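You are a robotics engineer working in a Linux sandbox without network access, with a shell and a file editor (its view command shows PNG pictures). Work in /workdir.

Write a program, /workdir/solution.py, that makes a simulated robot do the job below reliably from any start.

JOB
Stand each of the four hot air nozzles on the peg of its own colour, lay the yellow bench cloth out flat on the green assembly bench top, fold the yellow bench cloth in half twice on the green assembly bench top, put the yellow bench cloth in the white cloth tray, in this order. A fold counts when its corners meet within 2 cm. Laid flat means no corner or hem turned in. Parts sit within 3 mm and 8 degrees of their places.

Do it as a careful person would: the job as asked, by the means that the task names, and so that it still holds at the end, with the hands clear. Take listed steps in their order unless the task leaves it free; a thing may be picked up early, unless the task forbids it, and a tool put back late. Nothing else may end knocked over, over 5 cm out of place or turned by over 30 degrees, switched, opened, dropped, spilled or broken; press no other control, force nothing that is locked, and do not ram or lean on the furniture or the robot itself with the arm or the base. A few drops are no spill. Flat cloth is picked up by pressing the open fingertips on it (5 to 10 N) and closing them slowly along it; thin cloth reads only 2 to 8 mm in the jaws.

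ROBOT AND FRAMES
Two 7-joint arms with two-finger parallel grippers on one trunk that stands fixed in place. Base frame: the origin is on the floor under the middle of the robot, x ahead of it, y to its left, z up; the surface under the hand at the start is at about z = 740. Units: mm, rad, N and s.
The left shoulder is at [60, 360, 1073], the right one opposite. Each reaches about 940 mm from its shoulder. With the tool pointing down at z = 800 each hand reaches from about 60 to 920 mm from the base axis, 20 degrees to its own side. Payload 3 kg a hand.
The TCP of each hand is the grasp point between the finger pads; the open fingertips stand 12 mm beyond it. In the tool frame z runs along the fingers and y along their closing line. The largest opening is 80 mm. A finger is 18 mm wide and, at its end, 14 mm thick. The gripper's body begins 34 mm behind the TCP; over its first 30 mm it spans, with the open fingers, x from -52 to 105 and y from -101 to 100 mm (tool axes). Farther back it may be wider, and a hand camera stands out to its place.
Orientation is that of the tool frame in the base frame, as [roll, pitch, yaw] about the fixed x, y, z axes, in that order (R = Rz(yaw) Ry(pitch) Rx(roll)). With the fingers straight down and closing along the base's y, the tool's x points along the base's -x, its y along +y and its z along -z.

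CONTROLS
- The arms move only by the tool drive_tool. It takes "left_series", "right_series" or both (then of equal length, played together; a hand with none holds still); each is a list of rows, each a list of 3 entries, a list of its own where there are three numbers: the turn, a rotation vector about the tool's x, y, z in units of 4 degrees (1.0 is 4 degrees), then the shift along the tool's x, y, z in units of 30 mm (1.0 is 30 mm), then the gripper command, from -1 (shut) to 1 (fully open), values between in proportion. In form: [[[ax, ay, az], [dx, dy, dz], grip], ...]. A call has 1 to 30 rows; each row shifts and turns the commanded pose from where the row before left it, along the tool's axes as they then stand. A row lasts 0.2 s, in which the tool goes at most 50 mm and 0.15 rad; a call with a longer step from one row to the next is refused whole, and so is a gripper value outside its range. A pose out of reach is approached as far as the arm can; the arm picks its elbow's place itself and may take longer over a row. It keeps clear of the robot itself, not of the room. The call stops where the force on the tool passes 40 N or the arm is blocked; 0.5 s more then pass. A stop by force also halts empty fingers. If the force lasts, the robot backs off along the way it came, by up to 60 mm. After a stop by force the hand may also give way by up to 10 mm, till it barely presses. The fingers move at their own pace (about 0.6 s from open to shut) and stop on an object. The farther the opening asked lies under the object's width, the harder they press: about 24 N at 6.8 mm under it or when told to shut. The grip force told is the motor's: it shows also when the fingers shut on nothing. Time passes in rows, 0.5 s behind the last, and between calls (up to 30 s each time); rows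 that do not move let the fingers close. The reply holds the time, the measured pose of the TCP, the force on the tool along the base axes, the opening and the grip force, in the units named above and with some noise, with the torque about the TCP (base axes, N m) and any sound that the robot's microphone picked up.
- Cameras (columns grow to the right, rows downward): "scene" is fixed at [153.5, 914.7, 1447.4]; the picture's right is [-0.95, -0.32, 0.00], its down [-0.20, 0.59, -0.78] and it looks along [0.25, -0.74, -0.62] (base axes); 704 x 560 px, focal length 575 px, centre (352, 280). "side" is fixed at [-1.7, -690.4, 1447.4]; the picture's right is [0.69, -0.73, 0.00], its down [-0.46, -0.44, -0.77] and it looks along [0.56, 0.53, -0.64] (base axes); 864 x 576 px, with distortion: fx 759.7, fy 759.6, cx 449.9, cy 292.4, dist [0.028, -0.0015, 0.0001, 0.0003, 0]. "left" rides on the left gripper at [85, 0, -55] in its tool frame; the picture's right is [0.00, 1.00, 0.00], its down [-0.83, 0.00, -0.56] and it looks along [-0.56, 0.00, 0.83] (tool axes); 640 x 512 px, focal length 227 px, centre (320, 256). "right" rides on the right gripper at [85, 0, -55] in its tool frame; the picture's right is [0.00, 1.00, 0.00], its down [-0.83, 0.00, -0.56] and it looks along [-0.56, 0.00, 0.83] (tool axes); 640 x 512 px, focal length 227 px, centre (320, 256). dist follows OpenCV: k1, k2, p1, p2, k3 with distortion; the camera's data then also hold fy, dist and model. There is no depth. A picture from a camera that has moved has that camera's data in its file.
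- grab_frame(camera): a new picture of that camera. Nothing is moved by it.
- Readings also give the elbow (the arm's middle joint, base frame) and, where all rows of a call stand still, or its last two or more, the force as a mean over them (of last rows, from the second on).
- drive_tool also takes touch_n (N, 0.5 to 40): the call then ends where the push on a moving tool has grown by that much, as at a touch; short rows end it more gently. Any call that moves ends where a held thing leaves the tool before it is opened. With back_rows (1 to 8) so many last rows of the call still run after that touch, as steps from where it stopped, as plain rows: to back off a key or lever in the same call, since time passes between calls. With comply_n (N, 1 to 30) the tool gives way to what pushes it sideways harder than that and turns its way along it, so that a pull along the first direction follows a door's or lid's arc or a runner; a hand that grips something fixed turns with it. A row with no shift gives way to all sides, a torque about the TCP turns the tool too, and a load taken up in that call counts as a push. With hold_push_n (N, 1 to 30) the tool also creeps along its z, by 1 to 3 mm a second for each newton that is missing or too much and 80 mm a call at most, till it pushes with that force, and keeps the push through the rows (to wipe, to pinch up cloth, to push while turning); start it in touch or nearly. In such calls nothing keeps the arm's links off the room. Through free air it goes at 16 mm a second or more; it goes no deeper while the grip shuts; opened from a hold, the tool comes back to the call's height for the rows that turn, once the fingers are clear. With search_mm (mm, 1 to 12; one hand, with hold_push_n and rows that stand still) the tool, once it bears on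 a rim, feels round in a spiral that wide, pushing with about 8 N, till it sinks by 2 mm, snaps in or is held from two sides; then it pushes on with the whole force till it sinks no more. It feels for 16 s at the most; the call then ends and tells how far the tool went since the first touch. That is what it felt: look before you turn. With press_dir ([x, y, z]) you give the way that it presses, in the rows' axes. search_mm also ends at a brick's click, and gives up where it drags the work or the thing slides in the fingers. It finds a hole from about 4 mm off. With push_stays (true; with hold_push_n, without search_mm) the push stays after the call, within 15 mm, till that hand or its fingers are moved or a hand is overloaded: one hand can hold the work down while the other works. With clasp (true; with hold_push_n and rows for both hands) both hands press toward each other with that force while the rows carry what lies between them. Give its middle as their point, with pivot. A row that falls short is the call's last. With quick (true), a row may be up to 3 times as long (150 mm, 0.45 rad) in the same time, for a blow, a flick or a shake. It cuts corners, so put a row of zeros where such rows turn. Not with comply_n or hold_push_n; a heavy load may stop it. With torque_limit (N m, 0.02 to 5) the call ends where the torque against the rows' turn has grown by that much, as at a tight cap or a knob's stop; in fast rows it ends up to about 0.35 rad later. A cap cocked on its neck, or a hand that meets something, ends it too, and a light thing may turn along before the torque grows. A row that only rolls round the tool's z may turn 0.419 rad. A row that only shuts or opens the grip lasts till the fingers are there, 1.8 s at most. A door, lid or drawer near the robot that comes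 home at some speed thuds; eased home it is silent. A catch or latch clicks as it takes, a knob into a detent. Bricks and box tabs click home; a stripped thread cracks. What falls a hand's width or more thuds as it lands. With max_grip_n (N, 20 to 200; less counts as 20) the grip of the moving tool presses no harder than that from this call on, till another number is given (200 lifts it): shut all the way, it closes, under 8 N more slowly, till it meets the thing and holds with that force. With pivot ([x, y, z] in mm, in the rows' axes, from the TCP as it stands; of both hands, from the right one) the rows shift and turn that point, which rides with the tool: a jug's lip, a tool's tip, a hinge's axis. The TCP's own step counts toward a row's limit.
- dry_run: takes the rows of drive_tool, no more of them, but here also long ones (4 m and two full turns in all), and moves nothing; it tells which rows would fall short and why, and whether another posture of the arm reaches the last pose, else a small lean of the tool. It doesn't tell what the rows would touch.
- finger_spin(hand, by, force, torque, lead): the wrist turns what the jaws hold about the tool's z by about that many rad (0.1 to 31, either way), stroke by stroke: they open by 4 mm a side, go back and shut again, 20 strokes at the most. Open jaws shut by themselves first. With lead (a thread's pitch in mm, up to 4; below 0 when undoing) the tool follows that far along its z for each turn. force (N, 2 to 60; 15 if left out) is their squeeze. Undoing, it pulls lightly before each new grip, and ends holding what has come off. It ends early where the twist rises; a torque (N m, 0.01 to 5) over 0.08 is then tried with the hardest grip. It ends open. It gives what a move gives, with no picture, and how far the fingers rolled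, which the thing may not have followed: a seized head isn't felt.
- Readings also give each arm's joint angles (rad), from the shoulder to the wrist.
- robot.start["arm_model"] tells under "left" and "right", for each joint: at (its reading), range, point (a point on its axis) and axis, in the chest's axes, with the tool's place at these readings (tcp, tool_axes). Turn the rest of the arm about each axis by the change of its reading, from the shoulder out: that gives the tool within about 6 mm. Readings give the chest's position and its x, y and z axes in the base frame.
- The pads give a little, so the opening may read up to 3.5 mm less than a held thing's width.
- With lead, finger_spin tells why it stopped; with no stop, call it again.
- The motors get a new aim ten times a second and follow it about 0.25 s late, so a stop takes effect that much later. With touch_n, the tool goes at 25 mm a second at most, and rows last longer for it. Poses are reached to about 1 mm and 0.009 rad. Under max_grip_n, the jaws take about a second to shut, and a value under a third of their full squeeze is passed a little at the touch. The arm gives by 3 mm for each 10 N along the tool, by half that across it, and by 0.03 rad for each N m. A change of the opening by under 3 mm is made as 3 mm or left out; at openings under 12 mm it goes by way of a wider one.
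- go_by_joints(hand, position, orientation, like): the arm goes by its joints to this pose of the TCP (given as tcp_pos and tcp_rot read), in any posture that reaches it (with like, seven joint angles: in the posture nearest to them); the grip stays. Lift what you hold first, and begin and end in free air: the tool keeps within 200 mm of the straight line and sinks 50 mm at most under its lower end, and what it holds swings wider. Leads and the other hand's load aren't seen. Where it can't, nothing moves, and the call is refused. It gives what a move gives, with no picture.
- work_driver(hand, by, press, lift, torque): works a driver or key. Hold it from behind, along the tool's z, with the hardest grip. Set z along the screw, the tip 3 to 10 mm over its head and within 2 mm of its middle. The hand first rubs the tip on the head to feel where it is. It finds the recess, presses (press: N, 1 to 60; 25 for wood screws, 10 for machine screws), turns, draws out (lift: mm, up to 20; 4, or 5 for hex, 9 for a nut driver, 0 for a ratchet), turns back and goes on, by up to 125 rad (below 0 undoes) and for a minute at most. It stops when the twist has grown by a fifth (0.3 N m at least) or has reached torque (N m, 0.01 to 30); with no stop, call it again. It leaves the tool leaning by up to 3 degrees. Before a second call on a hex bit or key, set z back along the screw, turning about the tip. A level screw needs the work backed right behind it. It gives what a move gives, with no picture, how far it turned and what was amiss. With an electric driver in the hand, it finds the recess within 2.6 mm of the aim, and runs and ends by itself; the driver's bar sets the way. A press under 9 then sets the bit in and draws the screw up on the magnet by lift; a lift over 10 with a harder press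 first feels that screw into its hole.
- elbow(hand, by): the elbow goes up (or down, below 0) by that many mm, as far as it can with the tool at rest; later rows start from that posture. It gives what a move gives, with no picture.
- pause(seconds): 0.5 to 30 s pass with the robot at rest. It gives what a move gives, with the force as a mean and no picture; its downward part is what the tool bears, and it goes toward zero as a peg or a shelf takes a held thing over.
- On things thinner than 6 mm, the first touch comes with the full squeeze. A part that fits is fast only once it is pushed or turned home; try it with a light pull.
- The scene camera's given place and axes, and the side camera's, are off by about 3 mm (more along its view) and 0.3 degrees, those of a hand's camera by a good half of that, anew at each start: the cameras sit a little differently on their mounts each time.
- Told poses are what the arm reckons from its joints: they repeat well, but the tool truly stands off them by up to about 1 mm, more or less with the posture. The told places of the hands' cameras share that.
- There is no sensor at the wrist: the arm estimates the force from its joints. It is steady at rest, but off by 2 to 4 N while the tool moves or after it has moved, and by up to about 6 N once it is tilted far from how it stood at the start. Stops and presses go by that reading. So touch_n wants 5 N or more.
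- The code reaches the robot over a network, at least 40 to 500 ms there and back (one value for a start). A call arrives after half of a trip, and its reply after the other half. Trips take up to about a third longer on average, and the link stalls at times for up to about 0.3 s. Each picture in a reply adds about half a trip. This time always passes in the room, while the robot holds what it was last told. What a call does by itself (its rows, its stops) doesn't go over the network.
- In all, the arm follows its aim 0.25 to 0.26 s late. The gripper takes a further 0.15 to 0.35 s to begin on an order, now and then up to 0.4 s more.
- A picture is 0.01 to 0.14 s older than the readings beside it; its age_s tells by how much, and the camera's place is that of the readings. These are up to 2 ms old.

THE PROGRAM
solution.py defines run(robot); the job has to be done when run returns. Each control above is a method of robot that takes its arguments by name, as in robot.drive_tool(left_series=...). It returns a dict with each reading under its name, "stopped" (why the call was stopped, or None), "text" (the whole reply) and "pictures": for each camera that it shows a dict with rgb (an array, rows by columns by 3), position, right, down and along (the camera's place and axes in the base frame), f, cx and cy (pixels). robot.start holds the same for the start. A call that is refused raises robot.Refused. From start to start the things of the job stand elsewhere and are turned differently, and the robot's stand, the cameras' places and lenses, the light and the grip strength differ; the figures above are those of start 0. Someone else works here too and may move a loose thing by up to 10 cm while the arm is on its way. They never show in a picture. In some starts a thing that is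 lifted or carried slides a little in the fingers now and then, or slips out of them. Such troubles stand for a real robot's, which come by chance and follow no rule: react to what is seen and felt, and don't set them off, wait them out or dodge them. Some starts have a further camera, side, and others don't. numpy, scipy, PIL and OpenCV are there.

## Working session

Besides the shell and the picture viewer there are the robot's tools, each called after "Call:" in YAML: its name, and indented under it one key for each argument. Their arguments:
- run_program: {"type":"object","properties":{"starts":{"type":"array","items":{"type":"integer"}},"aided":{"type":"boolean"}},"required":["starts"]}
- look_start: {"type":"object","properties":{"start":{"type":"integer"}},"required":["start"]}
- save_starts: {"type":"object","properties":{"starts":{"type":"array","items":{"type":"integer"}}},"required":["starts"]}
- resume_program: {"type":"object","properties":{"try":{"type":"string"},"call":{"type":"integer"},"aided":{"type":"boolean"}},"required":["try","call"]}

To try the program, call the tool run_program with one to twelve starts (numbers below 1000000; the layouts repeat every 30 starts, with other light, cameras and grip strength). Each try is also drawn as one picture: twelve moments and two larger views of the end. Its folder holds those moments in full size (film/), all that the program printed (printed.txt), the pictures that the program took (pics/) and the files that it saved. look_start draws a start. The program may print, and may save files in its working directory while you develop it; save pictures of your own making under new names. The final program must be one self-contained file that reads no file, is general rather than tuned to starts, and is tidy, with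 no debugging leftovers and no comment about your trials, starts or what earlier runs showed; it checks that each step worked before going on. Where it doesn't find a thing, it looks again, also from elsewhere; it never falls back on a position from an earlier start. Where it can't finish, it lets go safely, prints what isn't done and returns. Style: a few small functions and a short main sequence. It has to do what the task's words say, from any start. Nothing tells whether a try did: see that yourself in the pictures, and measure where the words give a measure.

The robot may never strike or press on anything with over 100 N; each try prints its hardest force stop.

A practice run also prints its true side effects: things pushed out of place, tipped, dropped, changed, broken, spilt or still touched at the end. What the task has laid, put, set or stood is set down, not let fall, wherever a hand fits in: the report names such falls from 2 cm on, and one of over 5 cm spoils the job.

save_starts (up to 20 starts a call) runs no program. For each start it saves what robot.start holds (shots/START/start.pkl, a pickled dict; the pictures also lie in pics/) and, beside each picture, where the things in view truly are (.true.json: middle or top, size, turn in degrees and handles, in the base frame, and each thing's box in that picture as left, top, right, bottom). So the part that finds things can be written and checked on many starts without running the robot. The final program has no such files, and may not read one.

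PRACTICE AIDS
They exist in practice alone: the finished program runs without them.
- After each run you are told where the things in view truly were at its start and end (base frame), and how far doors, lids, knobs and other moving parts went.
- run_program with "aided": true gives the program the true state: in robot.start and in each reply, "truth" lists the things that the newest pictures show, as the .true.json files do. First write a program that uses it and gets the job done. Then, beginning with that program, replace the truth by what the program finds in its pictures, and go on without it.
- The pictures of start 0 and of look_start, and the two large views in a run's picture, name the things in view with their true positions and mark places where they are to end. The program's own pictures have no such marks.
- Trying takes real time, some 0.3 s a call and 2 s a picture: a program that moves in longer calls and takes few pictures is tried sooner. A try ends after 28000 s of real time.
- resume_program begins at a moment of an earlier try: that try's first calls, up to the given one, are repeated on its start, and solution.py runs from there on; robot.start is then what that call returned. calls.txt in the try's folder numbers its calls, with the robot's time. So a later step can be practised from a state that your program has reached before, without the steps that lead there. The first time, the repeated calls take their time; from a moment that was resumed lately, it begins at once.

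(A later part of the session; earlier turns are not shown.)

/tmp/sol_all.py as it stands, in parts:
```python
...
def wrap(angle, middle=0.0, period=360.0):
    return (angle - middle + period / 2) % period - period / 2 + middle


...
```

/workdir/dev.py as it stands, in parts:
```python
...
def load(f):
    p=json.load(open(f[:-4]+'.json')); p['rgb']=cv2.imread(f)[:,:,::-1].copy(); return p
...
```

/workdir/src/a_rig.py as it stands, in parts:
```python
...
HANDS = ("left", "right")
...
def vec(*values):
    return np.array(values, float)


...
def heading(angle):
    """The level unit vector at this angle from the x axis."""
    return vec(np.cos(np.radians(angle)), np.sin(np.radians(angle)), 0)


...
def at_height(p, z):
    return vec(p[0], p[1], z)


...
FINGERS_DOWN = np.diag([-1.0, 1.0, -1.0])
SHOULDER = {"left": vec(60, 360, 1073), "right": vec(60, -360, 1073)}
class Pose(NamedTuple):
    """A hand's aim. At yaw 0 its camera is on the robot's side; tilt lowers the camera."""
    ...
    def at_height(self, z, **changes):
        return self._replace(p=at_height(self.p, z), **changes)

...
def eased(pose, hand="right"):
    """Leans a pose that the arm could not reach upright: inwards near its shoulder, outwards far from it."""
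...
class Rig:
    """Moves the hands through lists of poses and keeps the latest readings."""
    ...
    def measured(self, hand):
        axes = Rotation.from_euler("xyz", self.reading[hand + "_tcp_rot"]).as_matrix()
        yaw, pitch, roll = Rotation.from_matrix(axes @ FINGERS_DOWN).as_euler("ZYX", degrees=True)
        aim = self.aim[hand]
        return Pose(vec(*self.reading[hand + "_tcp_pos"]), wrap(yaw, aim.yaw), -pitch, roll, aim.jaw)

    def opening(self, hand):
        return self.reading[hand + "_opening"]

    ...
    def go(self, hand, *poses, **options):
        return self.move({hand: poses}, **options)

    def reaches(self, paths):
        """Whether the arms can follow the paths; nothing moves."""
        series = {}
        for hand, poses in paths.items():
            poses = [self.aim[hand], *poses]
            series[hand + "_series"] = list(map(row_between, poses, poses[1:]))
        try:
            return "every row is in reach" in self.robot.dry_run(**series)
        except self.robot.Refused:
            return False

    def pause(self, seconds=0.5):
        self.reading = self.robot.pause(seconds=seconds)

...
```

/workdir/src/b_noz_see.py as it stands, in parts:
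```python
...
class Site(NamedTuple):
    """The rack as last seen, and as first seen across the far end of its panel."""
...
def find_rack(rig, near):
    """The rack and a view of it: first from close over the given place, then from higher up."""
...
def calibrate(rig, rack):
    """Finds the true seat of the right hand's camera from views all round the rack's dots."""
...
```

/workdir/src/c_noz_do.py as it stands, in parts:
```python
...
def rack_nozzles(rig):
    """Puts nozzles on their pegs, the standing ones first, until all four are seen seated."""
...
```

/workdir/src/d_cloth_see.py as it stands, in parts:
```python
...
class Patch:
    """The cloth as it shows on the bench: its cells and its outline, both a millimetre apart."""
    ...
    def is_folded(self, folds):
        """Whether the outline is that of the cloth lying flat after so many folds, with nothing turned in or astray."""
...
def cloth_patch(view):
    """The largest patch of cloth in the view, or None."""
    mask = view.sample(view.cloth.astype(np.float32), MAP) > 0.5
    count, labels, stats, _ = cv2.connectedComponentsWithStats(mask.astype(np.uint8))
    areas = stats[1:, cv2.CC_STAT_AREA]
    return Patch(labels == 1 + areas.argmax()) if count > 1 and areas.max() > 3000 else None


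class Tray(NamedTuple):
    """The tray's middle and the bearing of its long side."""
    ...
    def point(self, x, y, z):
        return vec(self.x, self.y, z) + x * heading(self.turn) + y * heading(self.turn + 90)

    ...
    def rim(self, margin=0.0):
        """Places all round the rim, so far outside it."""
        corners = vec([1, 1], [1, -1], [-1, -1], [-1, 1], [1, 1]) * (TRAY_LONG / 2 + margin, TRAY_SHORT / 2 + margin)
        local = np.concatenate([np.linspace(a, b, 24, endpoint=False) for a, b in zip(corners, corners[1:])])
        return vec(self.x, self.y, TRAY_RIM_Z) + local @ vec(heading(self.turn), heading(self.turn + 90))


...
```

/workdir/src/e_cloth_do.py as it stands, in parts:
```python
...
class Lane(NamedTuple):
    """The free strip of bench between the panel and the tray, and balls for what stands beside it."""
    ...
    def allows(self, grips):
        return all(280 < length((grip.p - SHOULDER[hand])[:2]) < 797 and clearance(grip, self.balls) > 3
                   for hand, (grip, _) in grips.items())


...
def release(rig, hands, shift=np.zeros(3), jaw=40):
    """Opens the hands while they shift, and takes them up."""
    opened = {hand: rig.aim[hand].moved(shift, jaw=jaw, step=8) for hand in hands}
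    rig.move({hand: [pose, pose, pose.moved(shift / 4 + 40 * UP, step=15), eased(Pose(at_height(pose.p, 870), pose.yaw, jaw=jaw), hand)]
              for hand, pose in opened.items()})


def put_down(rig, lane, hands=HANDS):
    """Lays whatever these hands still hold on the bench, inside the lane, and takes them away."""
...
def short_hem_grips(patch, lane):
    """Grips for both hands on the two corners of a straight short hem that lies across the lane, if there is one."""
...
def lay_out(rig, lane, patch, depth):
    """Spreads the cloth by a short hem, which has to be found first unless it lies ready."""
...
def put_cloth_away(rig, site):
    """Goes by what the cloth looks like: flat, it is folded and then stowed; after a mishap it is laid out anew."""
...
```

```bash
cd /workdir; cat src/b_noz_see.py; cat src/c_noz_do.py
```

```text
# ---------------------------------------------------------------- finding pegs and nozzles

TUBE_RADIUS = {"blue": 7.0, "green": 4.6, "yellow": 3.3, "red": 2.2}
COLLAR_RADIUS = 13.0
PANEL_Z, RACK_Z, PEG_Z = 748.0, 760.0, 772.0
PEG_PITCH, DOT_TO_PEG = 44.0, 22.0


class Nozzle(NamedTuple):
    colour: str
    base: np.ndarray
    axis: np.ndarray

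    @property
    def standing(self):
        return self.axis[2] > 0.8

    def point(self, height):
        return self.base + height * self.axis


class Rack(NamedTuple):
    """The middle of the row of pegs, and the bearing of the side that faces away from their colour dots."""
    x: float
    y: float
    turn: float

    def point(self, x, y, z=RACK_Z):
        return vec(self.x, self.y, z) + x * heading(self.turn) + y * heading(self.turn + 90)

    def peg(self, colour):
        return self.point(0, (list(TUBE_RADIUS).index(colour) - 1.5) * PEG_PITCH)

    def dot(self, colour):
        return self.peg(colour) - DOT_TO_PEG * heading(self.turn)

    def covers(self, points, margin=0.0):
        offsets = points - self.point(-4, 0)
        return (abs(offsets @ heading(self.turn)) < 26 + margin) & (abs(offsets @ heading(self.turn + 90)) < 88 + margin)

    def carries(self, nozzle):
        offset = nozzle.base - self.peg(nozzle.colour)
        return nozzle.standing and length(offset[:2]) < 6 and offset[2] < 6


class Site(NamedTuple):
    """The rack as last seen, and as first seen across the far end of its panel."""
    rack: Rack
    panel: Rack

    def floor(self, points):
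        """The height of what carries a thing at these places."""
        offsets = points - self.panel.point(-54, 0)
        on_panel = (abs(offsets @ heading(self.panel.turn)) < 98) & (abs(offsets @ heading(self.panel.turn + 90)) < 103)
        return np.select([self.rack.covers(points), on_panel], [RACK_Z, PANEL_Z], BENCH_Z)


def nozzle_skin(colour):
    """Patches of a nozzle's surface: place and area vector about its own axis, and whether they are collar."""
    tube = TUBE_RADIUS[colour]
    outline = vec([0, 0], [COLLAR_RADIUS, 0], [COLLAR_RADIUS, 16], [12.5, 19], [tube, 31], [tube, 43], [0, 43])
    angles = np.radians(np.arange(0, 360, 15))
    out = np.stack([np.cos(angles), np.sin(angles), 0 * angles], -1)
    places, areas, collar = [], [], []
    for index, (start, end) in enumerate(zip(outline, outline[1:])):
        count = int(np.ceil(length(end - start) / 1.6))
        dr, dh = (end - start) / count
        for share in (np.arange(count) + 0.5) / count:
            radius, height = start + share * (end - start)
            places.append(radius * out + height * UP)
            areas.append((dh * out - dr * UP) * radius * np.radians(15))
            collar += [index < 2] * len(out)
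    return np.concatenate(places), np.concatenate(areas), np.array(collar)


def resting(guesses, site):
    """Bases and axes for guesses of the collar's middle (x, y, height over its rest), bearing and lean."""
    frames = Rotation.from_euler("ZY", guesses[:, 3:], degrees=True).as_matrix()
    axes = frames[:, :, 2]
    middles = guesses[:, :3].copy()
    middles[:, 2] += site.floor(middles) + 8 * abs(axes[:, 2]) + COLLAR_RADIUS * np.hypot(axes[:, 0], axes[:, 1])
    return middles - 8 * axes, frames


def nozzle_match(views, colour, skin, bases, frames):
    """The area, summed over the views, in which each placed nozzle agrees with the pictures."""
    places, areas, collar = skin
    points = bases[:, None] + places @ frames.transpose(0, 2, 1)
    facing = areas @ frames.transpose(0, 2, 1)
    total = 0
    for view in views:
        sight = view.place - points
        seen = np.maximum((facing * sight).sum(-1) / np.linalg.norm(sight, axis=-1), 0)
        total += (seen[:, collar] * view.sample(view.cues[colour], points[:, collar])).sum(1)
        total += (seen[:, ~collar] * view.sample(view.cues["metal"], points[:, ~collar])).sum(1) * 0.4
    return total


def climb(score, guesses, spread, low, high, rounds=8):
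    """Random search that narrows round the best guesses. Returns the best one and its score."""
    dice = np.random.default_rng(0)
    for narrowing in 0.65 ** np.arange(rounds):
        guesses = np.clip(guesses, low, high)
        scores = score(guesses)
        best = guesses[np.argsort(-scores)[:5]]
        guesses = np.r_[best, np.repeat(best, 8, 0) + dice.normal(size=(8 * len(best), len(spread))) * spread * narrowing]
    return best[0], scores.max()


def fit_nozzle(views, colour, near, site, may_lie=True):
    """The standing or lying nozzle near a place that explains the pictures best, and its match."""
    skin = nozzle_skin(colour)
    x, y = near[:2]

    def search(guesses, spread, leans, rise):
        low, high = vec(x - 25, y - 25, -2, -720, leans[0]), vec(x + 25, y + 25, rise, 720, leans[1])
        return climb(lambda g: nozzle_match(views, colour, skin, *resting(g, site)), vec(*guesses), spread, low, high)

    shifts = list(product((-8, 0, 8), repeat=2))
    found = [search([(x + dx, y + dy, 0, 0, 0) for dx, dy in shifts], vec(4, 4, 2, 0, 0), (0, 0),
                    12 if site.rack.covers(near) else 2)]
    if may_lie:
        spread = vec(3, 3, 1, 12, 5)
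        guess, match = search([(x + dx, y + dy, 0, turn, 102) for dx, dy in shifts for turn in range(0, 360, 30)],
                              spread, (90, 113), 3)
        found += [(guess, match), search([guess + vec(0, 0, 0, turn, 0) for turn in range(160, 201, 10)], spread, (90, 113), 3)]
    guess, match = max(found, key=lambda result: result[1])
    bases, frames = resting(guess[None], site)
    return Nozzle(colour, bases[0], frames[0, :, 2]), match


def is_bare(views, rack, colour):
    """Whether the coloured top of this peg shows."""
    top = at_height(rack.peg(colour), PEG_Z) + 4 * vec([1, 0, 0], [-1, 0, 0], [0, 1, 0], [0, -1, 0])
    return sum(view.sample(view.cues[colour], top).mean() for view in views) > -0.3


def find_nozzle(views, colour, site):
    """The nozzle of this colour, or None if the views do not show it."""
    peg = site.rack.peg(colour)
    places = []
    for view in views:
        for place in view.on_level(blobs(view, colour, 756, 25, 1100), 756):
            if length(place - peg) < 420 and all(length(place - other) > 14 for other in places):
                places.append(place)
    fits = [fit_nozzle(views, colour, place, site) for place in places if length(place - peg) > 32]
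    fits = [fit for fit in fits if length(fit[0].point(8) - peg) > 24]
    if not is_bare(views, site.rack, colour):
        fits.append(fit_nozzle(views, colour, peg, site, may_lie=False))
    nozzle, match = max(fits, key=lambda fit: fit[1], default=(None, 0))
    return nozzle if match > 120 else None


def dot_row(view):
    """The pixels of the rack's colour dots, by colour, if at least three show in their even row."""
    dots = [(rank, colour, pixel, view.on_level(pixel, RACK_Z))
            for rank, colour in enumerate(TUBE_RADIUS) for pixel in blobs(view, colour, RACK_Z, 15, 120)]
    rows = [{}]
    for (first, _, _, start), (second, _, _, end) in product(dots, repeat=2):
        step = (end - start) / max(second - first, 1)
        if second > first and abs(length(step) - PEG_PITCH) < 2.5:
            rows.append({colour: pixel for rank, colour, pixel, place in dots
                         if length(start + (rank - first) * step - place) < 4})
    row = max(rows, key=len)
    return row if len(row) >= 3 else {}


def dot_misfit(rack, view, row):
    return np.concatenate([view.pixel(rack.dot(colour)) - pixel for colour, pixel in row.items()])


def find_rack(rig, near):
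    """The rack and a view of it: first from close over the given place, then from higher up."""
    for shift in ((20, 0, 0), (-60, 0, 40), (60, 80, 40), (60, -80, 40), (-40, -90, 60), (-40, 90, 60), (0, 0, 120)):
        rig.go("right", eased(Pose(at_height(near, 900) + shift)))
        view = rig.look("right")
        if row := dot_row(view):
            middle = view.on_level(vec(*row.values()), RACK_Z).mean(0)
            return Rack(*least_squares(lambda v: dot_misfit(Rack(*v), view, row), [*middle[:2], 0]).x), view
    raise Trouble("the nozzle rack was not found")


def calibrate(rig, rack):
    """Finds the true seat of the right hand's camera from views all round the rack's dots."""
    sights = []
    for yaw in (-60, 30, 120):
        rig.go("right", Pose(rack.point(-DOT_TO_PEG, 0, 880) - 25 * heading(yaw), yaw))
        view = rig.look("right")
        if row := dot_row(view):
            sights.append((view.picture, row))

    def misfit(values):
        seen = [dot_misfit(Rack(*values[6:]), View(picture, values[:6]), row) / 0.3 for picture, row in sights]
        return np.concatenate([*seen, values[:3] / 1.5, values[3:6] / 0.15])

    fit = least_squares(misfit, [0] * 6 + list(rack), loss="soft_l1")
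    if np.abs(fit.fun).max() < 10:
        rig.mount["right"] = fit.x[:6]


def survey(rig, site):
    """The site and its nozzles as they are now. Adds views from other sides while a nozzle is missing."""
    rack, view = find_rack(rig, site.rack.point(0, 0))
    site, views = site._replace(rack=rack), [view]
    for x, y, z, yaw in ((-90, -70, 930, 90), (-20, 0, 940, 180), (80, -40, 960, 120), (-130, 0, 960, 0),
                         (-60, 60, 980, -70), (0, -60, 1060, 60)):
        rig.go("right", eased(Pose(site.panel.point(x, y, z), yaw, 3)))
        views.append(rig.look("right"))
        if len(views) > 2:
            nozzles = [find_nozzle(views[-3:], colour, site) for colour in TUBE_RADIUS]
            if all(nozzles):
                break
    return site, [nozzle for nozzle in nozzles if nozzle]


# ---------------------------------------------------------------- putting the nozzles on their pegs

CARRY_Z = 845.0
GRIP_HEIGHT = 15.0


def obstacles(site, nozzles):
    """Balls (x, y, z, radius) that stand for the rack, the panel's edge and the nozzles."""
    balls = [(*site.rack.point(x, y, RACK_Z - 7), 7) for x in (-23, 15) for y in range(-81, 82, 9)]
    balls += [(*site.panel.point(x, y, PANEL_Z - 4), 4) for x in (-145, 37) for y in range(-96, 97, 8)]
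    balls += [(*site.panel.point(x, y, PANEL_Z - 4), 4) for x in range(-145, 38, 8) for y in (-96, 96)]
    balls += [(*nozzle.point(height), radius) for nozzle in nozzles for height, radius in ((8, 15), (24, 9), (37, 7))]
    return vec(*balls)


def clearance(pose, balls):
    """The least gap between the hand (fingertips, fingers, body, block, camera) and the balls."""
    half = pose.jaw / 2
    low = vec([-10, half, -10], [-12, half, -36], [-22, 0, -130], [-53, 0, -90], [70, 0, -90])
    high = vec([10, half + 15, 12], [12, half + 27, -10], [22, 101, -34], [-22, 20, -45], [115, 18, -46])
    local = (balls[:, :3] - pose.p) @ pose.axes
    local[:, 1] = abs(local[:, 1])
    outside = np.maximum(np.maximum(low[:, None] - local, local - high[:, None]), 0)
    return float((np.linalg.norm(outside, axis=-1) - balls[:, 3]).min())


def best_grasp(nozzle, site, balls):
    """The grasp with the most room, on the collar unless a lying nozzle is too crowded there."""
    floor = float(site.floor(nozzle.point(8)))
    if nozzle.standing:
        place = at_height(nozzle.base, max(nozzle.base[2] - 2, floor) + GRIP_HEIGHT)
        choices = [Pose(place, yaw, jaw=40) for yaw in range(0, 180, 10)]
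        return max(choices, key=lambda pose: min(clearance(pose, balls), 12) - abs(pose.yaw - 90) / 100)
    yaws = [yaw for yaw in bearing(nozzle.axis) + vec(-180, 0, 180, 360) if -80 < yaw < 180]
    tube_jaw = max(2 * TUBE_RADIUS[nozzle.colour] + 10, 16)
    by_collar = [Pose(at_height(nozzle.point(GRIP_HEIGHT), floor + 18), yaw, jaw=jaw) for yaw in yaws for jaw in (40, 34)]
    by_tube = [Pose(at_height(nozzle.point(39), floor + 14.5), yaw, jaw=tube_jaw) for yaw in yaws]
    grasp = max(by_collar, key=lambda pose: min(clearance(pose, balls), 2))
    fallback = max(by_tube, key=lambda pose: clearance(pose, balls))
    return fallback if clearance(grasp, balls) < min(-3, clearance(fallback, balls)) else grasp


def look_closely(rig, nozzle, yaw, site):
    """The nozzle as seen from nearby, from two sides; None if it is no longer there."""
    views = []
    for turn in (yaw + 80 if yaw < 110 else yaw - 80, yaw):
        rig.go("right", eased(Pose(at_height(nozzle.point(15), CARRY_Z), turn)))
        views.append(rig.look("right"))
    seen, _ = fit_nozzle(views, nozzle.colour, nozzle.point(8), site)
    skin, frame = nozzle_skin(seen.colour), Rotation.align_vectors(seen.axis, UP)[0].as_matrix()
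    there = nozzle_match(views[-1:], seen.colour, skin, seen.base[None], frame[None])[0] > 40
    peg_only = length(seen.point(8) - site.rack.peg(seen.colour)) < 24 and is_bare(views, site.rack, seen.colour)
    return seen if there and not peg_only else None


def shut(rig, hand):
    """Shuts the fingers where they are and returns the width that they hold."""
    closed = rig.aim[hand].but(jaw=0)
    rig.go(hand, closed, closed)
    return rig.opening(hand)


def carry(rig, *poses, **options):
    """Moves the right hand with what it holds, and tells if that has shifted in the fingers or left them."""
    width = rig.opening("right")
    rig.go("right", *(pose.but(jaw=0) for pose in poses), **options)
    if abs(rig.opening("right") - width) > 2:
        raise Slipped


def pick(rig, grasp):
    """Takes a nozzle and lifts it."""
    above = eased(grasp.at_height(CARRY_Z))
    rig.go("right", above, above.towards(grasp, 0.5).but(step=25))
    rig.go("right", grasp.but(step=5), touch_n=8)
    least = 22 if grasp.jaw > 30 else 2
    if rig.measured("right").p[2] > grasp.p[2] + 3 or not least < shut(rig, "right") < 29:
        let_go(rig, grasp.jaw)
        raise Slipped
    carry(rig, above.towards(grasp, 0.7).but(step=10), above.but(step=25))


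def let_go(rig, jaw=40):
    """Opens the right hand and takes it up out of the way."""
    pose = rig.aim["right"].but(jaw=jaw)
    rig.go("right", pose, pose, pose.backed(25, step=12), eased(Pose(at_height(pose.p, CARRY_Z + 20), pose.yaw, jaw=jaw)))


def free_place(site, balls):
    """A place on the bench beyond the panel with room to lean the hand both ways."""
    places = [Pose(site.panel.point(150, y, BENCH_Z + 18), 90, jaw=0) for y in (10, -30, 60, 110)]
    return max(places, key=lambda pose: min(20, *(clearance(pose.but(tilt=tilt), balls) for tilt in (-50, 0, 35))))


def lower_until_touch(rig, pose, start=20):
    """Comes down on to the pose from above; returns how far above it the held thing touched."""
    carry(rig, pose.moved(start * UP, step=25))
    carry(rig, pose.but(step=4), touch_n=7)
    return rig.measured("right").p[2] - pose.p[2]


def put_aside(rig, place):
    """Sets whatever the right hand still holds down at the free place."""
    if 2 < rig.opening("right") < 30 and rig.aim["right"].jaw == 0:
        rig.go("right", eased(rig.aim["right"].at_height(CARRY_Z + 25, step=20)), place.at_height(CARRY_Z + 25))
        rig.go("right", place.at_height(BENCH_Z + 60))
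        rig.go("right", place.at_height(BENCH_Z + 14, step=5), touch_n=7)
    let_go(rig)


def stand_up(rig, nozzle, grasp, site, place):
    """Lays the held nozzle down, takes it again leaning over its tip, and turns it on to its collar."""
    tip_ahead = nozzle.axis @ heading(grasp.yaw) > 0
    over_tip, over_collar = (-50, 35) if tip_ahead else (33, -52)
    shift = (nozzle.point(GRIP_HEIGHT) - grasp.p) @ heading(grasp.yaw) * heading(place.yaw)
    carry(rig, place.at_height(CARRY_Z))
    lower_until_touch(rig, place.at_height(BENCH_Z + grasp.p[2] - site.floor(nozzle.point(8))))
    loose = place.moved(shift, jaw=38)
    rig.go("right", rig.aim["right"].but(jaw=38), loose.but(step=8), loose.but(tilt=over_tip))
    if shut(rig, "right") > 22:
        turned = place.but(tilt=over_collar)
        carry(rig, rig.aim["right"].moved(25 * UP, step=15), turned.moved(25 * UP))
        lower_until_touch(rig, turned.at_height(BENCH_Z + 16), 14)
    let_go(rig, 46)


def put_on_peg(rig, colour, rack):
    """Slides the held nozzle on to its peg, feeling for the peg if the rim lands on it."""
    over = Pose(at_height(rack.peg(colour), CARRY_Z), rack.turn + 90)
    carry(rig, over)
    view = rig.look("right")
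    pegs = view.on_level(blobs(view, colour, PEG_Z - 6, 200, 520), PEG_Z - 6)
    pegs = [peg for peg in pegs if length((peg - over.p)[:2]) < 12]
    if not pegs:
        raise Slipped
    seat = over.but(p=at_height(pegs[0], RACK_Z + GRIP_HEIGHT))
    if 6 < lower_until_touch(rig, seat.moved(-2 * UP), 26) < 22:
        carry(rig, rig.aim["right"], rig.aim["right"], hold_push_n=10, search_mm=5)
    if rig.measured("right").p[2] > seat.p[2] + 6:
        raise Slipped
    let_go(rig, 38)


def rack_nozzles(rig):
    """Puts nozzles on their pegs, the standing ones first, until all four are seen seated."""
    rack, _ = find_rack(rig, vec(540, -330, 0))
    calibrate(rig, rack)
    site = Site(rack, rack)
    for _ in range(20):
        site, nozzles = survey(rig, site)
        loose = [nozzle for nozzle in nozzles if not site.rack.carries(nozzle)]
        if not loose and len(nozzles) < len(TUBE_RADIUS):
            raise Trouble("a nozzle was not found")
        if not loose:
            return site
        nozzle = max(loose, key=lambda nozzle: (nozzle.standing, nozzle.base[0]))
        balls = obstacles(site, [other for other in nozzles if other is not nozzle])
        nozzle = look_closely(rig, nozzle, best_grasp(nozzle, site, balls).yaw, site)
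        if nozzle is None or site.rack.carries(nozzle):
            continue
        grasp, place = best_grasp(nozzle, site, balls), free_place(site, balls)
        try:
            pick(rig, grasp)
            if nozzle.standing:
                put_on_peg(rig, nozzle.colour, site.rack)
            else:
                stand_up(rig, nozzle, grasp, site, place)
        except Slipped:
            put_aside(rig, place)
    raise Trouble("not all nozzles could be put on their pegs")
```

```bash
cd /workdir; cat src/dbg.py; cat src/x2.py; cat src/x6.py; cat mk.sh mk4.sh csum.sh nsum.sh; cat cv.py; cat t5.py; cat allp.py; nproc; free -g
```

```text
# ---- development only
import time, pickle, json, traceback
T0=time.time(); LOG=open('log.txt','w'); SPY=None
def log(*a): print(*a,file=LOG,flush=True)
def why(t):
    if not t: return ''
    for k,v in (('changed by as much','TOUCH'),('left the tool','LEFT-TOOL'),('passed its limit','FORCE-STOP'),('it sank','SANK')):
        if k in t: return v+t[10:18]
    return t[:120]
def short(x):
    if isinstance(x,np.ndarray): return str(np.round(x,2 if abs(x).max()<1.01 else 1).tolist()) if x.size<=24 else f'arr{x.shape}'
    if isinstance(x,(float,np.floating)): return f'{x:.1f}'
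    if isinstance(x,dict): return '{'+', '.join(f'{k}:{short(v)}' for k,v in x.items())+'}'
    if isinstance(x,(list,tuple)): return (type(x).__name__ if hasattr(x,'_fields') else '')+'('+', '.join(map(short,x))+')'
    if isinstance(x,(str,int,bool,np.bool_,np.integer,type(None))): return str(x)
    return type(x).__name__
def trace(*names):
    for n in names:
        def wrapf(f,n=n):
            def g(*a,**k):
                r=f(*a,**k); log(f'   > {n}',*[short(x) for x in a if isinstance(x,str)],'=',short(r)[:600]); return r
            return g
        globals()[n]=wrapf(globals()[n])
def where(): return ' < '.join(f'{f.name}:{f.lineno}' for f in traceback.extract_tb(__import__('sys').exc_info()[2])[::-1] if f.name not in('g','run'))
class Spy:
    cloth_on=False; noz_on=False
    def __init__(s,robot):
        global SPY; SPY=s
        s.r=robot; s.Refused=robot.Refused; s.start=robot.start; s.truth={}; s.n=0
        if 'left_tcp_pos' not in s.start: s.start=robot.pause(seconds=0.5)
        s.last=s.start; s.note(robot.start)
    def note(s,rep):
        for t in rep.get('truth') or []: s.truth[t['name']]=t
    def __getattr__(s,name):
        f=getattr(s.r,name)
        def call(**kw):
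            rep=f(**kw); s.n+=1; s.note(rep)
            if name=='grab_frame':
                tr=rep.get('truth') or []
                log(f"[{time.time()-T0:4.0f}] #{s.n} pic {kw['camera']}",*[f"cloth {np.array(t['own_corners']).astype(int).tolist()} {t['lies_open']}" for t in tr if 'own_corners' in t and s.cloth_on],*[f"{t['name'][:3]} {np.array(t['centre']).astype(int).tolist()} t{t['tilt']}" for t in tr if t['name'].endswith('nozzle') and s.noz_on])
                if tr: json.dump(tr,open(f'truth_{s.n:03d}.json','w'))
            elif name=='dry_run':
                if 'every row is in reach' not in rep: log(f"#{s.n} dry:",rep['text'][:200].replace('\n',' '))
            else:
                s.last=rep
                hands=[h for h in HANDS if h+'_series' in kw or kw.get('hand')==h] or HANDS
                ex={k:v for k,v in rep.items() if k not in('stopped','text','t','truth','pictures','stops so far') and not k.startswith(('stopped in','left_','right_','chest','left joints','right joints'))}
                log(f"[{time.time()-T0:4.0f}] #{s.n} t={rep['t']} {name[:5]} {why(rep.get('stopped'))}",*[f"|{h[0]} {rep[h+'_tcp_pos']} F{rep[h+'_force']} o{rep[h+'_opening']}" for h in hands],ex or '')
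            return rep
        return call
trace('find_rack','find_nozzle','look_closely','best_grasp','lower_until_touch','put_aside')
def run(robot):
    spy=Spy(robot); spy.noz_on=True; rig=Rig(spy)
    rig.go('left',Pose(vec(520,300,1060),0,-25))
    try: rack_nozzles(rig); print('done')
    except Trouble as e: print('trouble',e)
    except Exception: print(traceback.format_exc())
LANE=Lane(372.,32.,np.array([[0,0,-999,1.]])); TRAY=Tray(619,380,-3)
def see(rig,lane,z=1100,place=None):
    park(rig,'right',lane)
    patch=Patch(look_down(rig,'left',lane.point(210,0,z) if place is None else at_height(place,z)))
    log('   SEE box',short(np.array(patch.box)),'area',len(patch.cells)); print('box',short(np.array(patch.box)))
    return patch
def deep_grip(hand, edge, inward, depth, yaw):
    yaw = wrap(bearing(inward) - 90, yaw, 180); jaw=depth+10
    return Pose(at_height(edge + (depth-jaw/2) * inward, 750), yaw, roll=2 * inward @ heading(yaw + 90), jaw=jaw), (jaw/2-2) * inward
def spread4(turn):
    c=np.array(SPY.truth['yellow bench cloth']['own_corners']); d=c[:,None]-c
    print('meet',np.linalg.norm(d,axis=-1).max().round(),np.linalg.norm(d[...,:2],axis=-1).max().round(),((c-c[1])@vec(heading(turn),heading(turn+90),UP).T).round().astype(int).tolist())
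def fold2(rig,patch):
        turn=patch.box[2]; q=patch.quad(turn); inward=(1-2*END)*heading(turn)
        grips={};goal={}
        for hand,i in (('right',0),('left',1)):
            inside=patch.middle+(q[:,i].mean(0)-patch.middle)*(1-INS[i]/105)
            grips[hand]=deep_grip(hand,patch.edge(inside,-inward),inward,DEPTH,OUTWARD[hand]+turn)
            goal[hand]=patch.edge(inside,inward)-(DEPTH+SHORT)*inward
        pinch(rig,grips); print(rig.opening('left'),rig.opening('right'))
        paths={}
        for hand in HANDS:
            a=rig.aim[hand].but(roll=0,step=30); b=at_height(goal[hand],764); r=length((b-a.p)[:2])/2; mid=at_height((a.p+b)/2,756)
            paths[hand]=[a.but(p=mid+r*np.cos(t)*-inward+0.9*r*np.sin(t)*UP) for t in np.radians([40,70,100,130,160])]+[a.but(p=b)]
        hold(rig,paths)
        rig.move({h:[rig.aim[h].moved(38*inward,jaw=80,step=8),rig.aim[h].moved(48*inward+40*UP,jaw=80,step=15),rig.aim[h].moved(48*inward,jaw=80).at_height(850)] for h in HANDS})
        rig.look('right'); spread4(bearing(inward))
        return goal,inward,turn
def run(robot):
    spy=Spy(robot); spy.cloth_on=True; rig=Rig(spy); lane=LANE
    try:
        patch=Patch(rig.look('left'))
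        goal,inward,turn=fold2(rig,patch)
        p={h:Pose(at_height(goal[h]+(DEPTH-8)*inward,752),turn+OUTWARD[h],jaw=0) for h in HANDS}
        for wait in WAITS:
            rig.move({h:[g.at_height(800),g.at_height(780),g.but(step=8)] for h,g in p.items()}); rig.pause(wait)
            rig.move({h:[g.at_height(800,step=10),g.at_height(850)] for h,g in p.items()}); rig.look('right'); spread4(bearing(inward))
    except Exception: log(traceback.format_exc()); print(traceback.format_exc()[-300:])
#!/bin/sh
cd /workdir; cat src/[a-h]_*.py src/dbg.py src/$1.py > solution.py; python3 -m py_compile solution.py; date
#!/bin/sh
cd /workdir; cat src/[a-h]_*.py src/dbg.py src/$1.py > solution.py; echo "$2" >> solution.py; python3 -m py_compile solution.py; date
#!/bin/bash
# cloth summary: bash csum.sh 'RUNGLOB' [width]
for d in /workdir/runs/$1; do echo "== $(basename $d)"; grep -E '^(HANG|HEM|SMOOTH|FLAT|FOLD|STOW|SLIPPED|Traceback|STEP|   SEE|   NOTE)|pic .*cloth|FORCE-STOP|LEFT-TOOL|out of reach|heard' $d/log.txt | sed -e 's/\[ *\([0-9]*\)\] /\1 /' -e 's/, /,/g' -e 's/\.0\([],]\)/\1/g' | cut -c1-${2:-190}; done
for d in runs/$1_start*; do echo -n "== $d: "; grep -E "lower_until|since the first|FORCE-STOP|out of reach|put_aside|closely = None|LEFT-TOOL|thud|= None$" $d/log.txt | grep -v "put_on\|stand_up" | sed -E "s/   > lower_until_touch = /L/; s/.*(#[0-9]+).*(FORCE-STOP|LEFT-TOOL|thud|out of reach).*/\1 \2/; s/.*since the first touch': (.*)\}/search\1/; s/   > //" | cut -c1-80 | tr '\n' ' '; grep -E '^\[' $d/log.txt | tail -1 | cut -c1-12; done
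# python3 cv.py out.png run [first last] ... : ortho montage of the cloth pictures
from dev import *
from t5 import draw,S
def cloth_truth(run):
    out=[]
    for l in open(f'/workdir/runs/{run}/log.txt'):
        if ' pic ' in l:
            n=l.split('#')[1].split()[0]
            out.append((n,eval(l.split('cloth ')[1].rsplit(' ',1)[0]) if 'cloth' in l else None,l.split()[-1]))
    return out
def tiles(run,a=0,b=99,sc=0.4,**k):
    ims=[];lab=[]
    for f,(n,T,op) in list(zip(pics(run),cloth_truth(run)))[a:b]:
        v=S.View(load(f))
        try: p=S.Patch(v)
        except S.Slipped: p=None
        ims.append(draw(v,p,truth=T,sc=sc,**k));lab.append(f'{run[:3]}/{run[9:]} #{n} {os.path.basename(f)[4]} {op}')
    return ims,lab
if __name__=='__main__':
    I=[];L=[]
    sc=float(sys.argv[1]);cols=int(sys.argv[2])
    for a in sys.argv[3:]:
        r,*x=a.split(':'); i,l=tiles(r,*[int(t) if t else None for t in x],sc=sc,xr=(300,920),yr=(-300,400)); I+=i;L+=l
    montage(I,'view/a.png',cols,labels=L); print(len(I))
from dev import *
import time
S=lib()
def draw(view,patch=None,extra=(),truth=None,xr=(250,950),yr=(-350,550),sc=0.55):
    cells=S.MAP[xr[0]-200:xr[1]-200,yr[0]+450:yr[1]+450]
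    u=view.pixel(cells).astype(np.float32)
    im=cv2.remap(view.rgb[:,:,::-1].copy(),u[...,0],u[...,1],cv2.INTER_LINEAR)
    P=lambda p:(int(round(p[1]-yr[0])),int(round(p[0]-xr[0])))
    if patch is not None:
        cv2.polylines(im,[np.array([P(p) for p in patch.outline])],True,(255,0,0),1)
        for c in patch.corners:
            for h in c.hems: cv2.line(im,P(c.apex),P(c.apex+40*h),(0,0,255),2)
    for pts in extra:
        for p in pts: cv2.circle(im,P(p),2,(255,0,255),-1)
    if truth is not None:
        for p in truth: cv2.circle(im,P(p),5,(255,255,255),1)
    return cv2.resize(im[::-1,::-1].copy(),None,fx=sc,fy=sc,interpolation=cv2.INTER_AREA)
if __name__=='__main__':
    ims=[];lab=[]
    fs=sorted(glob.glob('runs/014_start*/pics/002_left.png'))+['runs/005_start0/pics/070_left.png','runs/006_start0/pics/092_left.png','runs/008_start0/pics/113_left.png','runs/009_start0/pics/129_left.png','runs/012_start0/pics/139_left.png','runs/012_start0/pics/148_left.png']
    for f in fs:
        v=S.View(load(f)); t=time.time()
        try: p=S.Patch(v)
        except S.Slipped: p=None
        t1=time.time(); tr=S.fit_tray(v); t2=time.time()
        st=f.split('start')[1].split('/')[0]; T=[x for g in glob.glob(f'shots/{st}/pics/*.true.json') for x in (lambda j:j if isinstance(j,list) else j['things'])(json.load(open(g))) if x['name']=='cloth tray']
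        print(f[5:],p and (np.round(p.box),len(p.cells),len(p.corners)),tr and np.round(tr,1),T and (T[0]['centre'],T[0]['yaw']),round(t1-t,2),round(t2-t1,2))
        ims.append(draw(v,p,[tr.rim()] if tr else []));lab.append(f[5:])
    montage(ims,'view/a.png',4,labels=lab)
# python3 allp.py scale cols run[:first:last]... : raw pictures
from dev import *
I=[];L=[];sc=float(sys.argv[1])
for a in sys.argv[3:]:
    r,*x=a.split(':')
    for f in pics(r)[slice(*[int(t) if t else None for t in x]) if x else slice(None)]:
        im=cv2.imread(f); I.append(cv2.resize(im,(int(640*sc),int(512*sc)),interpolation=cv2.INTER_AREA));L.append(r[:3]+' '+os.path.basename(f)[:-4])
montage(I,'view/a.png',int(sys.argv[2]),labels=L); print(len(I))
2
               total        used        free      shared  buff/cache   available
Mem:               3           0           3           0           0           3
Swap:              0           0           0
```

```bash
cd /workdir; cat dev.py; python3 - <<'E'
import re
s=open('src/c_noz_do.py').read()
s=s.replace('''def rack_nozzles(rig):
    """Puts nozzles on their pegs, the standing ones first, until all four are seen seated."""
    rack, _ = find_rack(rig, vec(540, -330, 0))
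    calibrate(rig, rack)
    site = Site(rack, rack)
    for _ in range(20):''','''def rack_nozzles(rig, site):
    """Puts nozzles on their pegs, the standing ones first, until all four are seen seated."""
    for _ in range(20):''')
open('src/c_noz_do.py','w').write(s)
s=open('src/b_noz_see.py').read()
s=s.replace('''def survey(rig, site):''','''def find_site(rig):
    """Searches the bench before the right shoulder for the rack."""
    rack, _ = find_rack(rig, SHOULDER["right"] + vec(480, 30, 0))
    calibrate(rig, rack)
    return Site(rack, rack)


def survey(rig, site):''')
open('src/b_noz_see.py','w').write(s)
s=open('src/a_rig.py').read()
a=s.index('    def reaches(self'); b=s.index('    def pause(self')
s=s[:a]+s[b:]
open('src/a_rig.py','w').write(s)
s=open('cv.py').read()
s=s.replace('''        try: p=S.Patch(v)
        except S.Slipped: p=None
''','''        p=S.cloth_patch(v)
''')
open('cv.py','w').write(s)
E
cat > src/f_main.py <<'E'


# ---------------------------------------------------------------- the job

def withdraw(rig):
    """Sets down anything still held, and takes the open hands up and aside."""
    for hand in HANDS:
        pose = rig.aim[hand] = rig.measured(hand)
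        if pose.jaw == 0 and rig.opening(hand) > 0.7:
            rig.go(hand, eased(Pose(at_height(pose.p, TOUCH_Z + 8), pose.yaw, jaw=0, step=10), hand), touch_n=7)
            release(rig, [hand])
        rig.go(hand, eased(Pose(at_height(rig.aim[hand].p, 980), pose.yaw), hand))


def run(robot):
    rig = Rig(robot)
    undone = ["standing the nozzles on their pegs", "folding the cloth and putting it in the tray"]
    try:
        rig.go("left", Pose(vec(520, 300, 1060), 0, -25))
        site = rack_nozzles(rig, find_site(rig))
        undone.pop(0)
        put_cloth_away(rig, site)
        undone = ["the last check of the nozzles"]
        rack_nozzles(rig, site)
        print("The job is done.")
    except (Trouble, robot.Refused) as trouble:
        print(f"Not done: {'; '.join(undone)} ({trouble}).")
    withdraw(rig)
E
cat > mock.py <<'E'
# offline smoke test of the cloth steps with a perfect robot and synthetic patches
from dev import *
import types
src=''.join(open(f).read() for f in sorted(glob.glob('src/[a-h]_*.py')))
S=types.ModuleType('S'); exec(compile(src,'sol','exec'),S.__dict__)
from scipy.spatial.transform import Rotation as R
class Bot:
    class Refused(Exception): pass
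    def __init__(s):
        s.st={'left':[np.array([606,211,995.]),S.FINGERS_DOWN.copy()],'right':[np.array([570,-272,1051.]),S.FINGERS_DOWN.copy()]}; s.start=s.rep(); s.rows=0; s.far={}
    def rep(s):
        d={'stopped':None}
        for h,(p,A) in s.st.items(): d.update({h+'_tcp_pos':p.tolist(),h+'_tcp_rot':R.from_matrix(A).as_euler('xyz').tolist(),h+'_opening':4,h+'_force':[0,0,0]})
        return d
    def drive_tool(s,**k):
        for h in S.HANDS:
            for t,d,g in k.get(h+'_series',[]):
                p,A=s.st[h]; assert np.linalg.norm(d)*30<=50 and np.radians(np.linalg.norm(t)*4)<=.15,(t,d)
                s.st[h]=[p+A@np.array(d)*30,A@R.from_rotvec(np.array(t)*4,degrees=True).as_matrix()]
                p,A=s.st[h]; w=p-210*A[:,2]; s.far[h]=max(s.far.get(h,0),np.linalg.norm((p-S.SHOULDER[h])[:2]))
        s.rows+=len(k.get('left_series') or k['right_series'])+2.5
        return s.rep()
def rect(c,l,w,turn):
    o=S.MAP-S.vec(*c,742); return S.Patch((abs(o@S.heading(turn))<l/2)&(abs(o@S.heading(turn+90))<w/2))
if __name__=='__main__':
  for near,y,tray in ((372,32,S.Tray(619,380,-3)),(350,-62,S.Tray(470,275,19)),(380,100,S.Tray(682,450,-19)),(380,-62,S.Tray(682,280,19))):
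    b=Bot(); rig=S.Rig(b); lane=S.Lane(near,y,tray,np.array([[0,0,-999,1.]])); S.find_tray=lambda r,n:(tray,None)
    for k,(c,l,w,t) in enumerate((((near+215,y),420,300,0),((near+190,y-20),310,215,33),((near+125,y-60),218,158,123))):
        p=rect(c,l,w,t); g,f=((S.middle_grips,S.fold_once),(S.end_grips,S.fold_again),(S.closed_corner_grip,S.stow))[k]
        b.far={}; b.rows=0; grips=g(p); f(rig,lane,p,grips)
        print(near,y,f.__name__,[p.is_folded(i) for i in range(3)],lane.allows(grips),{h:(np.round(q.p[:2]).tolist(),round(q.yaw)) for h,(q,_) in grips.items()},{h:round(v) for h,v in b.far.items()},b.rows*.2)
    p=rect((near+215,y),420,300,0); print(S.short_hem_grips(p,lane) is not None); S.lay_out(rig,lane,p,40); S.put_down(rig,lane); S.withdraw(rig)
E
python3 mock.py
```

```text
import glob,json,cv2,numpy as np,sys,os,importlib.util
from mont import montage
def lib(*parts):
    src=''.join(open(f).read() for f in sorted(glob.glob('/workdir/src/[a-h]_*.py')))
    m=type(sys)('sol'); sys.modules['sol']=m; exec(compile(src,'/tmp/sol_all.py','exec'),m.__dict__); open('/tmp/sol_all.py','w').write(src); return m
def pics(run,cam=None):
    fs=sorted(f for f in glob.glob(f'/workdir/runs/{run}/pics/*.png') if not os.path.basename(f).startswith('000') and (cam is None or cam in f))
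    return fs
def load(f):
    p=json.load(open(f[:-4]+'.json')); p['rgb']=cv2.imread(f)[:,:,::-1].copy(); return p
def truths(run):
    T={};out=[]
    for f in sorted(glob.glob(f'/workdir/runs/{run}/truth_*.json')):
        for t in json.load(open(f)): T[t['name']]=t
        out.append(dict(T))
    return out
372 32 fold_once [True, False, False] True {'left': ([587.0, 164.0], -90), 'right': ([587.0, -100.0], 90)} {'left': 812, 'right': 589} 17.900000000000002
372 32 fold_again [np.False_, True, False] True {'right': ([720.0, 10.0], 123), 'left': ([624.0, 158.0], -57)} {'left': 599, 'right': 757} 17.3
372 32 stow [np.False_, np.False_, True] True {'left': ([507.0, 80.0], -57)} {'left': 785} 16.3
True
350 -62 fold_once [True, False, False] True {'left': ([565.0, 70.0], -90), 'right': ([565.0, -194.0], 90)} {'left': 847, 'right': 532} 18.3
350 -62 fold_again [np.False_, True, False] True {'right': ([698.0, -84.0], 123), 'left': ([602.0, 64.0], -57)} {'left': 618, 'right': 695} 17.3
350 -62 stow [np.False_, np.False_, True] True {'left': ([485.0, -14.0], -57)} {'left': 746} 16.1
True
380 100 fold_once [True, False, False] True {'left': ([595.0, 232.0], -90), 'right': ([595.0, -32.0], 90)} {'left': 786, 'right': 629} 18.1
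380 100 fold_again [np.False_, True, False] False {'right': ([728.0, 78.0], 123), 'left': ([632.0, 226.0], -57)} {'left': 588, 'right': 799} 17.3
380 100 stow [np.False_, np.False_, True] True {'left': ([515.0, 148.0], -57)} {'left': 759} 15.9
True
380 -62 fold_once [True, False, False] True {'left': ([595.0, 70.0], -90), 'right': ([595.0, -194.0], 90)} {'left': 871, 'right': 561} 18.3
380 -62 fold_again [np.False_, True, False] True {'right': ([728.0, -84.0], 123), 'left': ([632.0, 64.0], -57)} {'left': 644, 'right': 723} 17.3
380 -62 stow [np.False_, np.False_, True] True {'left': ([515.0, -14.0], -57)} {'left': 943} 17.900000000000002
True
```

```bash
cd /workdir; cat > lay.py <<'E'
from mock import *
def things(st):
    T={}
    for g in glob.glob(f'shots/{st}/pics/*.true.json'):
        j=json.load(open(g))
        for x in (j if isinstance(j,list) else j['things']): T[x['name']]=x
    return T
if __name__=='__main__':
  T=things(0); print({k:v.get('centre') or v.get('top') for k,v in T.items()})
  for st in range(30):
    T=things(st); t=T['cloth tray']; tray=S.Tray(*t['centre'][:2],S.wrap(t['yaw'],0,180))
    b=[v for k,v in T.items() if 'bench' in k and 'cloth' not in k][0]; x0,y0=(b.get('centre') or b.get('top'))[:2]
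    near=max(x0-335+15,350); y=(y0-360+110+tray.rim()[:,1].min())/2
    sh=S.SHOULDER['left'][:2]
    print(st,x0,y0,'lane',near,round(y),'tray',np.round(tray),'gap',round(tray.rim()[:,1].min()-(y0-250)),'W',[round(np.linalg.norm(tray.point(*w,0)[:2]-sh)) for w in ((190,-290),(185,-135),(-95,52))],np.round(tray.point(190,-290,0)[:2]))
E
python3 lay.py
```

```text
{'fine nozzle': [442.0, -249.0, 769.0], 'small nozzle': [515.0, -213.0, 769.0], 'medium nozzle': [390.0, -384.0, 751.0], 'wide nozzle': [469.0, -307.0, 769.0], 'yellow bench cloth': [534.0, 97.0, 766.0], 'green assembly bench top': [700.0, 60.0, 740.0], 'white cloth tray': [562.0, 409.0, 744.0], 'nozzle rack': [585.0, -300.0, 760.0], 'nozzle panel': [535.0, -300.0, 744.0], 'cloth tray': [562.0, 409.0, 755.0]}
0 700.0 60.0 lane 380.0 34 tray [562. 409.  85.] gap 448 W [835, 689, 444] [867. 573.]
1 700.0 60.0 lane 380.0 21 tray [619. 380.  87.] gap 422 W [880, 731, 507] [919. 555.]
2 700.0 -40.0 lane 380.0 -76 tray [613. 290.  85.] gap 429 W [864, 711, 518] [918. 454.]
3 700.0 60.0 lane 380.0 30 tray [596. 397.  88.] gap 441 W [860, 711, 484] [892. 577.]
4 700.0 60.0 lane 380.0 18 tray [583. 383. -82.] gap 417 W [333, 452, 575] [322. 154.]
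5 700.0 60.0 lane 380.0 26 tray [644. 396.  83.] gap 431 W [915, 768, 523] [955. 549.]
6 700.0 60.0 lane 380.0 35 tray [682. 413.  84.] gap 450 W [954, 807, 562] [990. 572.]
7 700.0 60.0 lane 380.0 19 tray [599. 389.  78.] gap 417 W [876, 732, 471] [922. 515.]
8 700.0 60.0 lane 380.0 6 tray [580. 371. -72.] gap 392 W [399, 494, 553] [363. 101.]
9 700.0 60.0 lane 380.0 9 tray [608. 377.  71.] gap 397 W [890, 751, 471] [944. 462.]
10 600.0 -40.0 lane 350 -89 tray [469. 277.  76.] gap 403 W [737, 588, 373] [796. 391.]
11 650.0 -40.0 lane 350 -82 tray [536. 283. -82.] gap 417 W [374, 462, 515] [275.  54.]
12 700.0 60.0 lane 380.0 18 tray [658. 394. -72.] gap 415 W [448, 558, 634] [441. 124.]
13 650.0 -40.0 lane 350 -90 tray [523. 275. -76.] gap 401 W [409, 480, 491] [288.  20.]
14 700.0 110.0 lane 380.0 65 tray [608. 439.  72.] gap 410 W [899, 764, 469] [943. 530.]
15 700.0 60.0 lane 380.0 26 tray [566. 403.  78.] gap 431 W [846, 704, 437] [889. 529.]
16 700.0 60.0 lane 380.0 8 tray [592. 370.  76.] gap 396 W [868, 725, 464] [919. 484.]
17 700.0 60.0 lane 380.0 28 tray [578. 403.  82.] gap 437 W [853, 708, 455] [892. 551.]Traceback (most recent call last):
  File "/workdir/lay.py", line 11, in <module>
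    T=things(st); t=T['cloth tray']; tray=S.Tray(*t['centre'][:2],S.wrap(t['yaw'],0,180))
                    ~^^^^^^^^^^^^^^
KeyError: 'cloth tray'
```

```bash
cd /workdir; python3 - <<'E'
from lay import *
for st in range(30):
    T=things(st); t=T.get('cloth tray') or T.get('white cloth tray')
    if not t: print(st,'no tray',list(T)); continue
    if st in(0,): print(t)
    tray=S.Tray(*t['centre'][:2],S.wrap(t['yaw']+90,0,180))
    b=[v for k,v in T.items() if 'bench' in k and 'cloth' not in k][0]; x0,y0=(b.get('centre') or b.get('top'))[:2]
    near=max(x0-335+15,350); y=(y0-360+110+tray.rim()[:,1].min())/2
    sh=S.SHOULDER['left'][:2]
    print(st,x0,y0,'lane',near,round(y),'tray',np.round(tray),'gap',round(tray.rim()[:,1].min()-(y0-250)),'W',[round(np.linalg.norm(tray.point(*w,0)[:2]-sh)) for w in ((190,-290),(185,-135),(-95,52))],np.round(tray.point(190,-290,0)[:2]))
E
```

```text
{'name': 'cloth tray', 'centre': [562.0, 409.0, 755.0], 'size': [215.0, 285.0, 30.0], 'yaw': -95.0, 'tilt': 0, 'foot_top_z': [740.0, 770.0], 'box': [373, 0, 640, 257]}
0 700.0 60.0 lane 380.0 50 tray [562. 409.  -5.] gap 479 W [714, 682, 426] [726. 104.]
1 700.0 60.0 lane 380.0 38 tray [619. 380.  -3.] gap 455 W [785, 747, 473] [794.  80.]
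2 700.0 -40.0 lane 380.0 -60 tray [613. 290.  -5.] gap 460 W [809, 758, 463] [777. -15.]
3 700.0 60.0 lane 380.0 47 tray [596. 397.  -2.] gap 475 W [761, 724, 452] [776. 101.]
4 700.0 60.0 lane 380.0 33 tray [583. 383.   8.] gap 447 W [788, 730, 426] [812. 122.]
5 700.0 60.0 lane 380.0 41 tray [644. 396.  -7.] gap 462 W [787, 761, 506] [797.  85.]
6 700.0 60.0 lane 380.0 51 tray [682. 413.  -6.] gap 481 W [821, 798, 545] [841. 105.]
7 700.0 60.0 lane 380.0 32 tray [599. 389. -12.] gap 444 W [727, 706, 468] [725.  66.]
8 700.0 60.0 lane 380.0 17 tray [580. 371.  18.] gap 415 W [817, 740, 415] [850. 154.]
9 700.0 60.0 lane 380.0 19 tray [608. 377. -19.] gap 419 W [709, 700, 485] [693.  41.]
10 600.0 -40.0 lane 350 -76 tray [469. 277. -14.] gap 428 W [665, 613, 330] [583. -50.]
11 650.0 -40.0 lane 350 -67 tray [536. 283.   8.] gap 447 W [781, 703, 377] [765.  22.]
12 700.0 60.0 lane 380.0 29 tray [658. 394.  18.] gap 438 W [887, 817, 495] [928. 177.]
13 650.0 -40.0 lane 350 -77 tray [523. 275.  14.] gap 426 W [786, 697, 363] [778.  40.]
14 700.0 110.0 lane 380.0 76 tray [608. 439. -18.] gap 433 W [688, 691, 499] [699. 104.]
15 700.0 60.0 lane 380.0 39 tray [566. 403. -12.] gap 458 W [691, 671, 439] [692.  80.]
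16 700.0 60.0 lane 380.0 21 tray [592. 370. -14.] gap 421 W [720, 699, 460] [706.  43.]
17 700.0 60.0 lane 380.0 43 tray [578. 403.  -8.] gap 467 W [719, 692, 444] [726.  89.]Traceback (most recent call last):
  File "<stdin>", line 6, in <module>
KeyError: 'centre'
```

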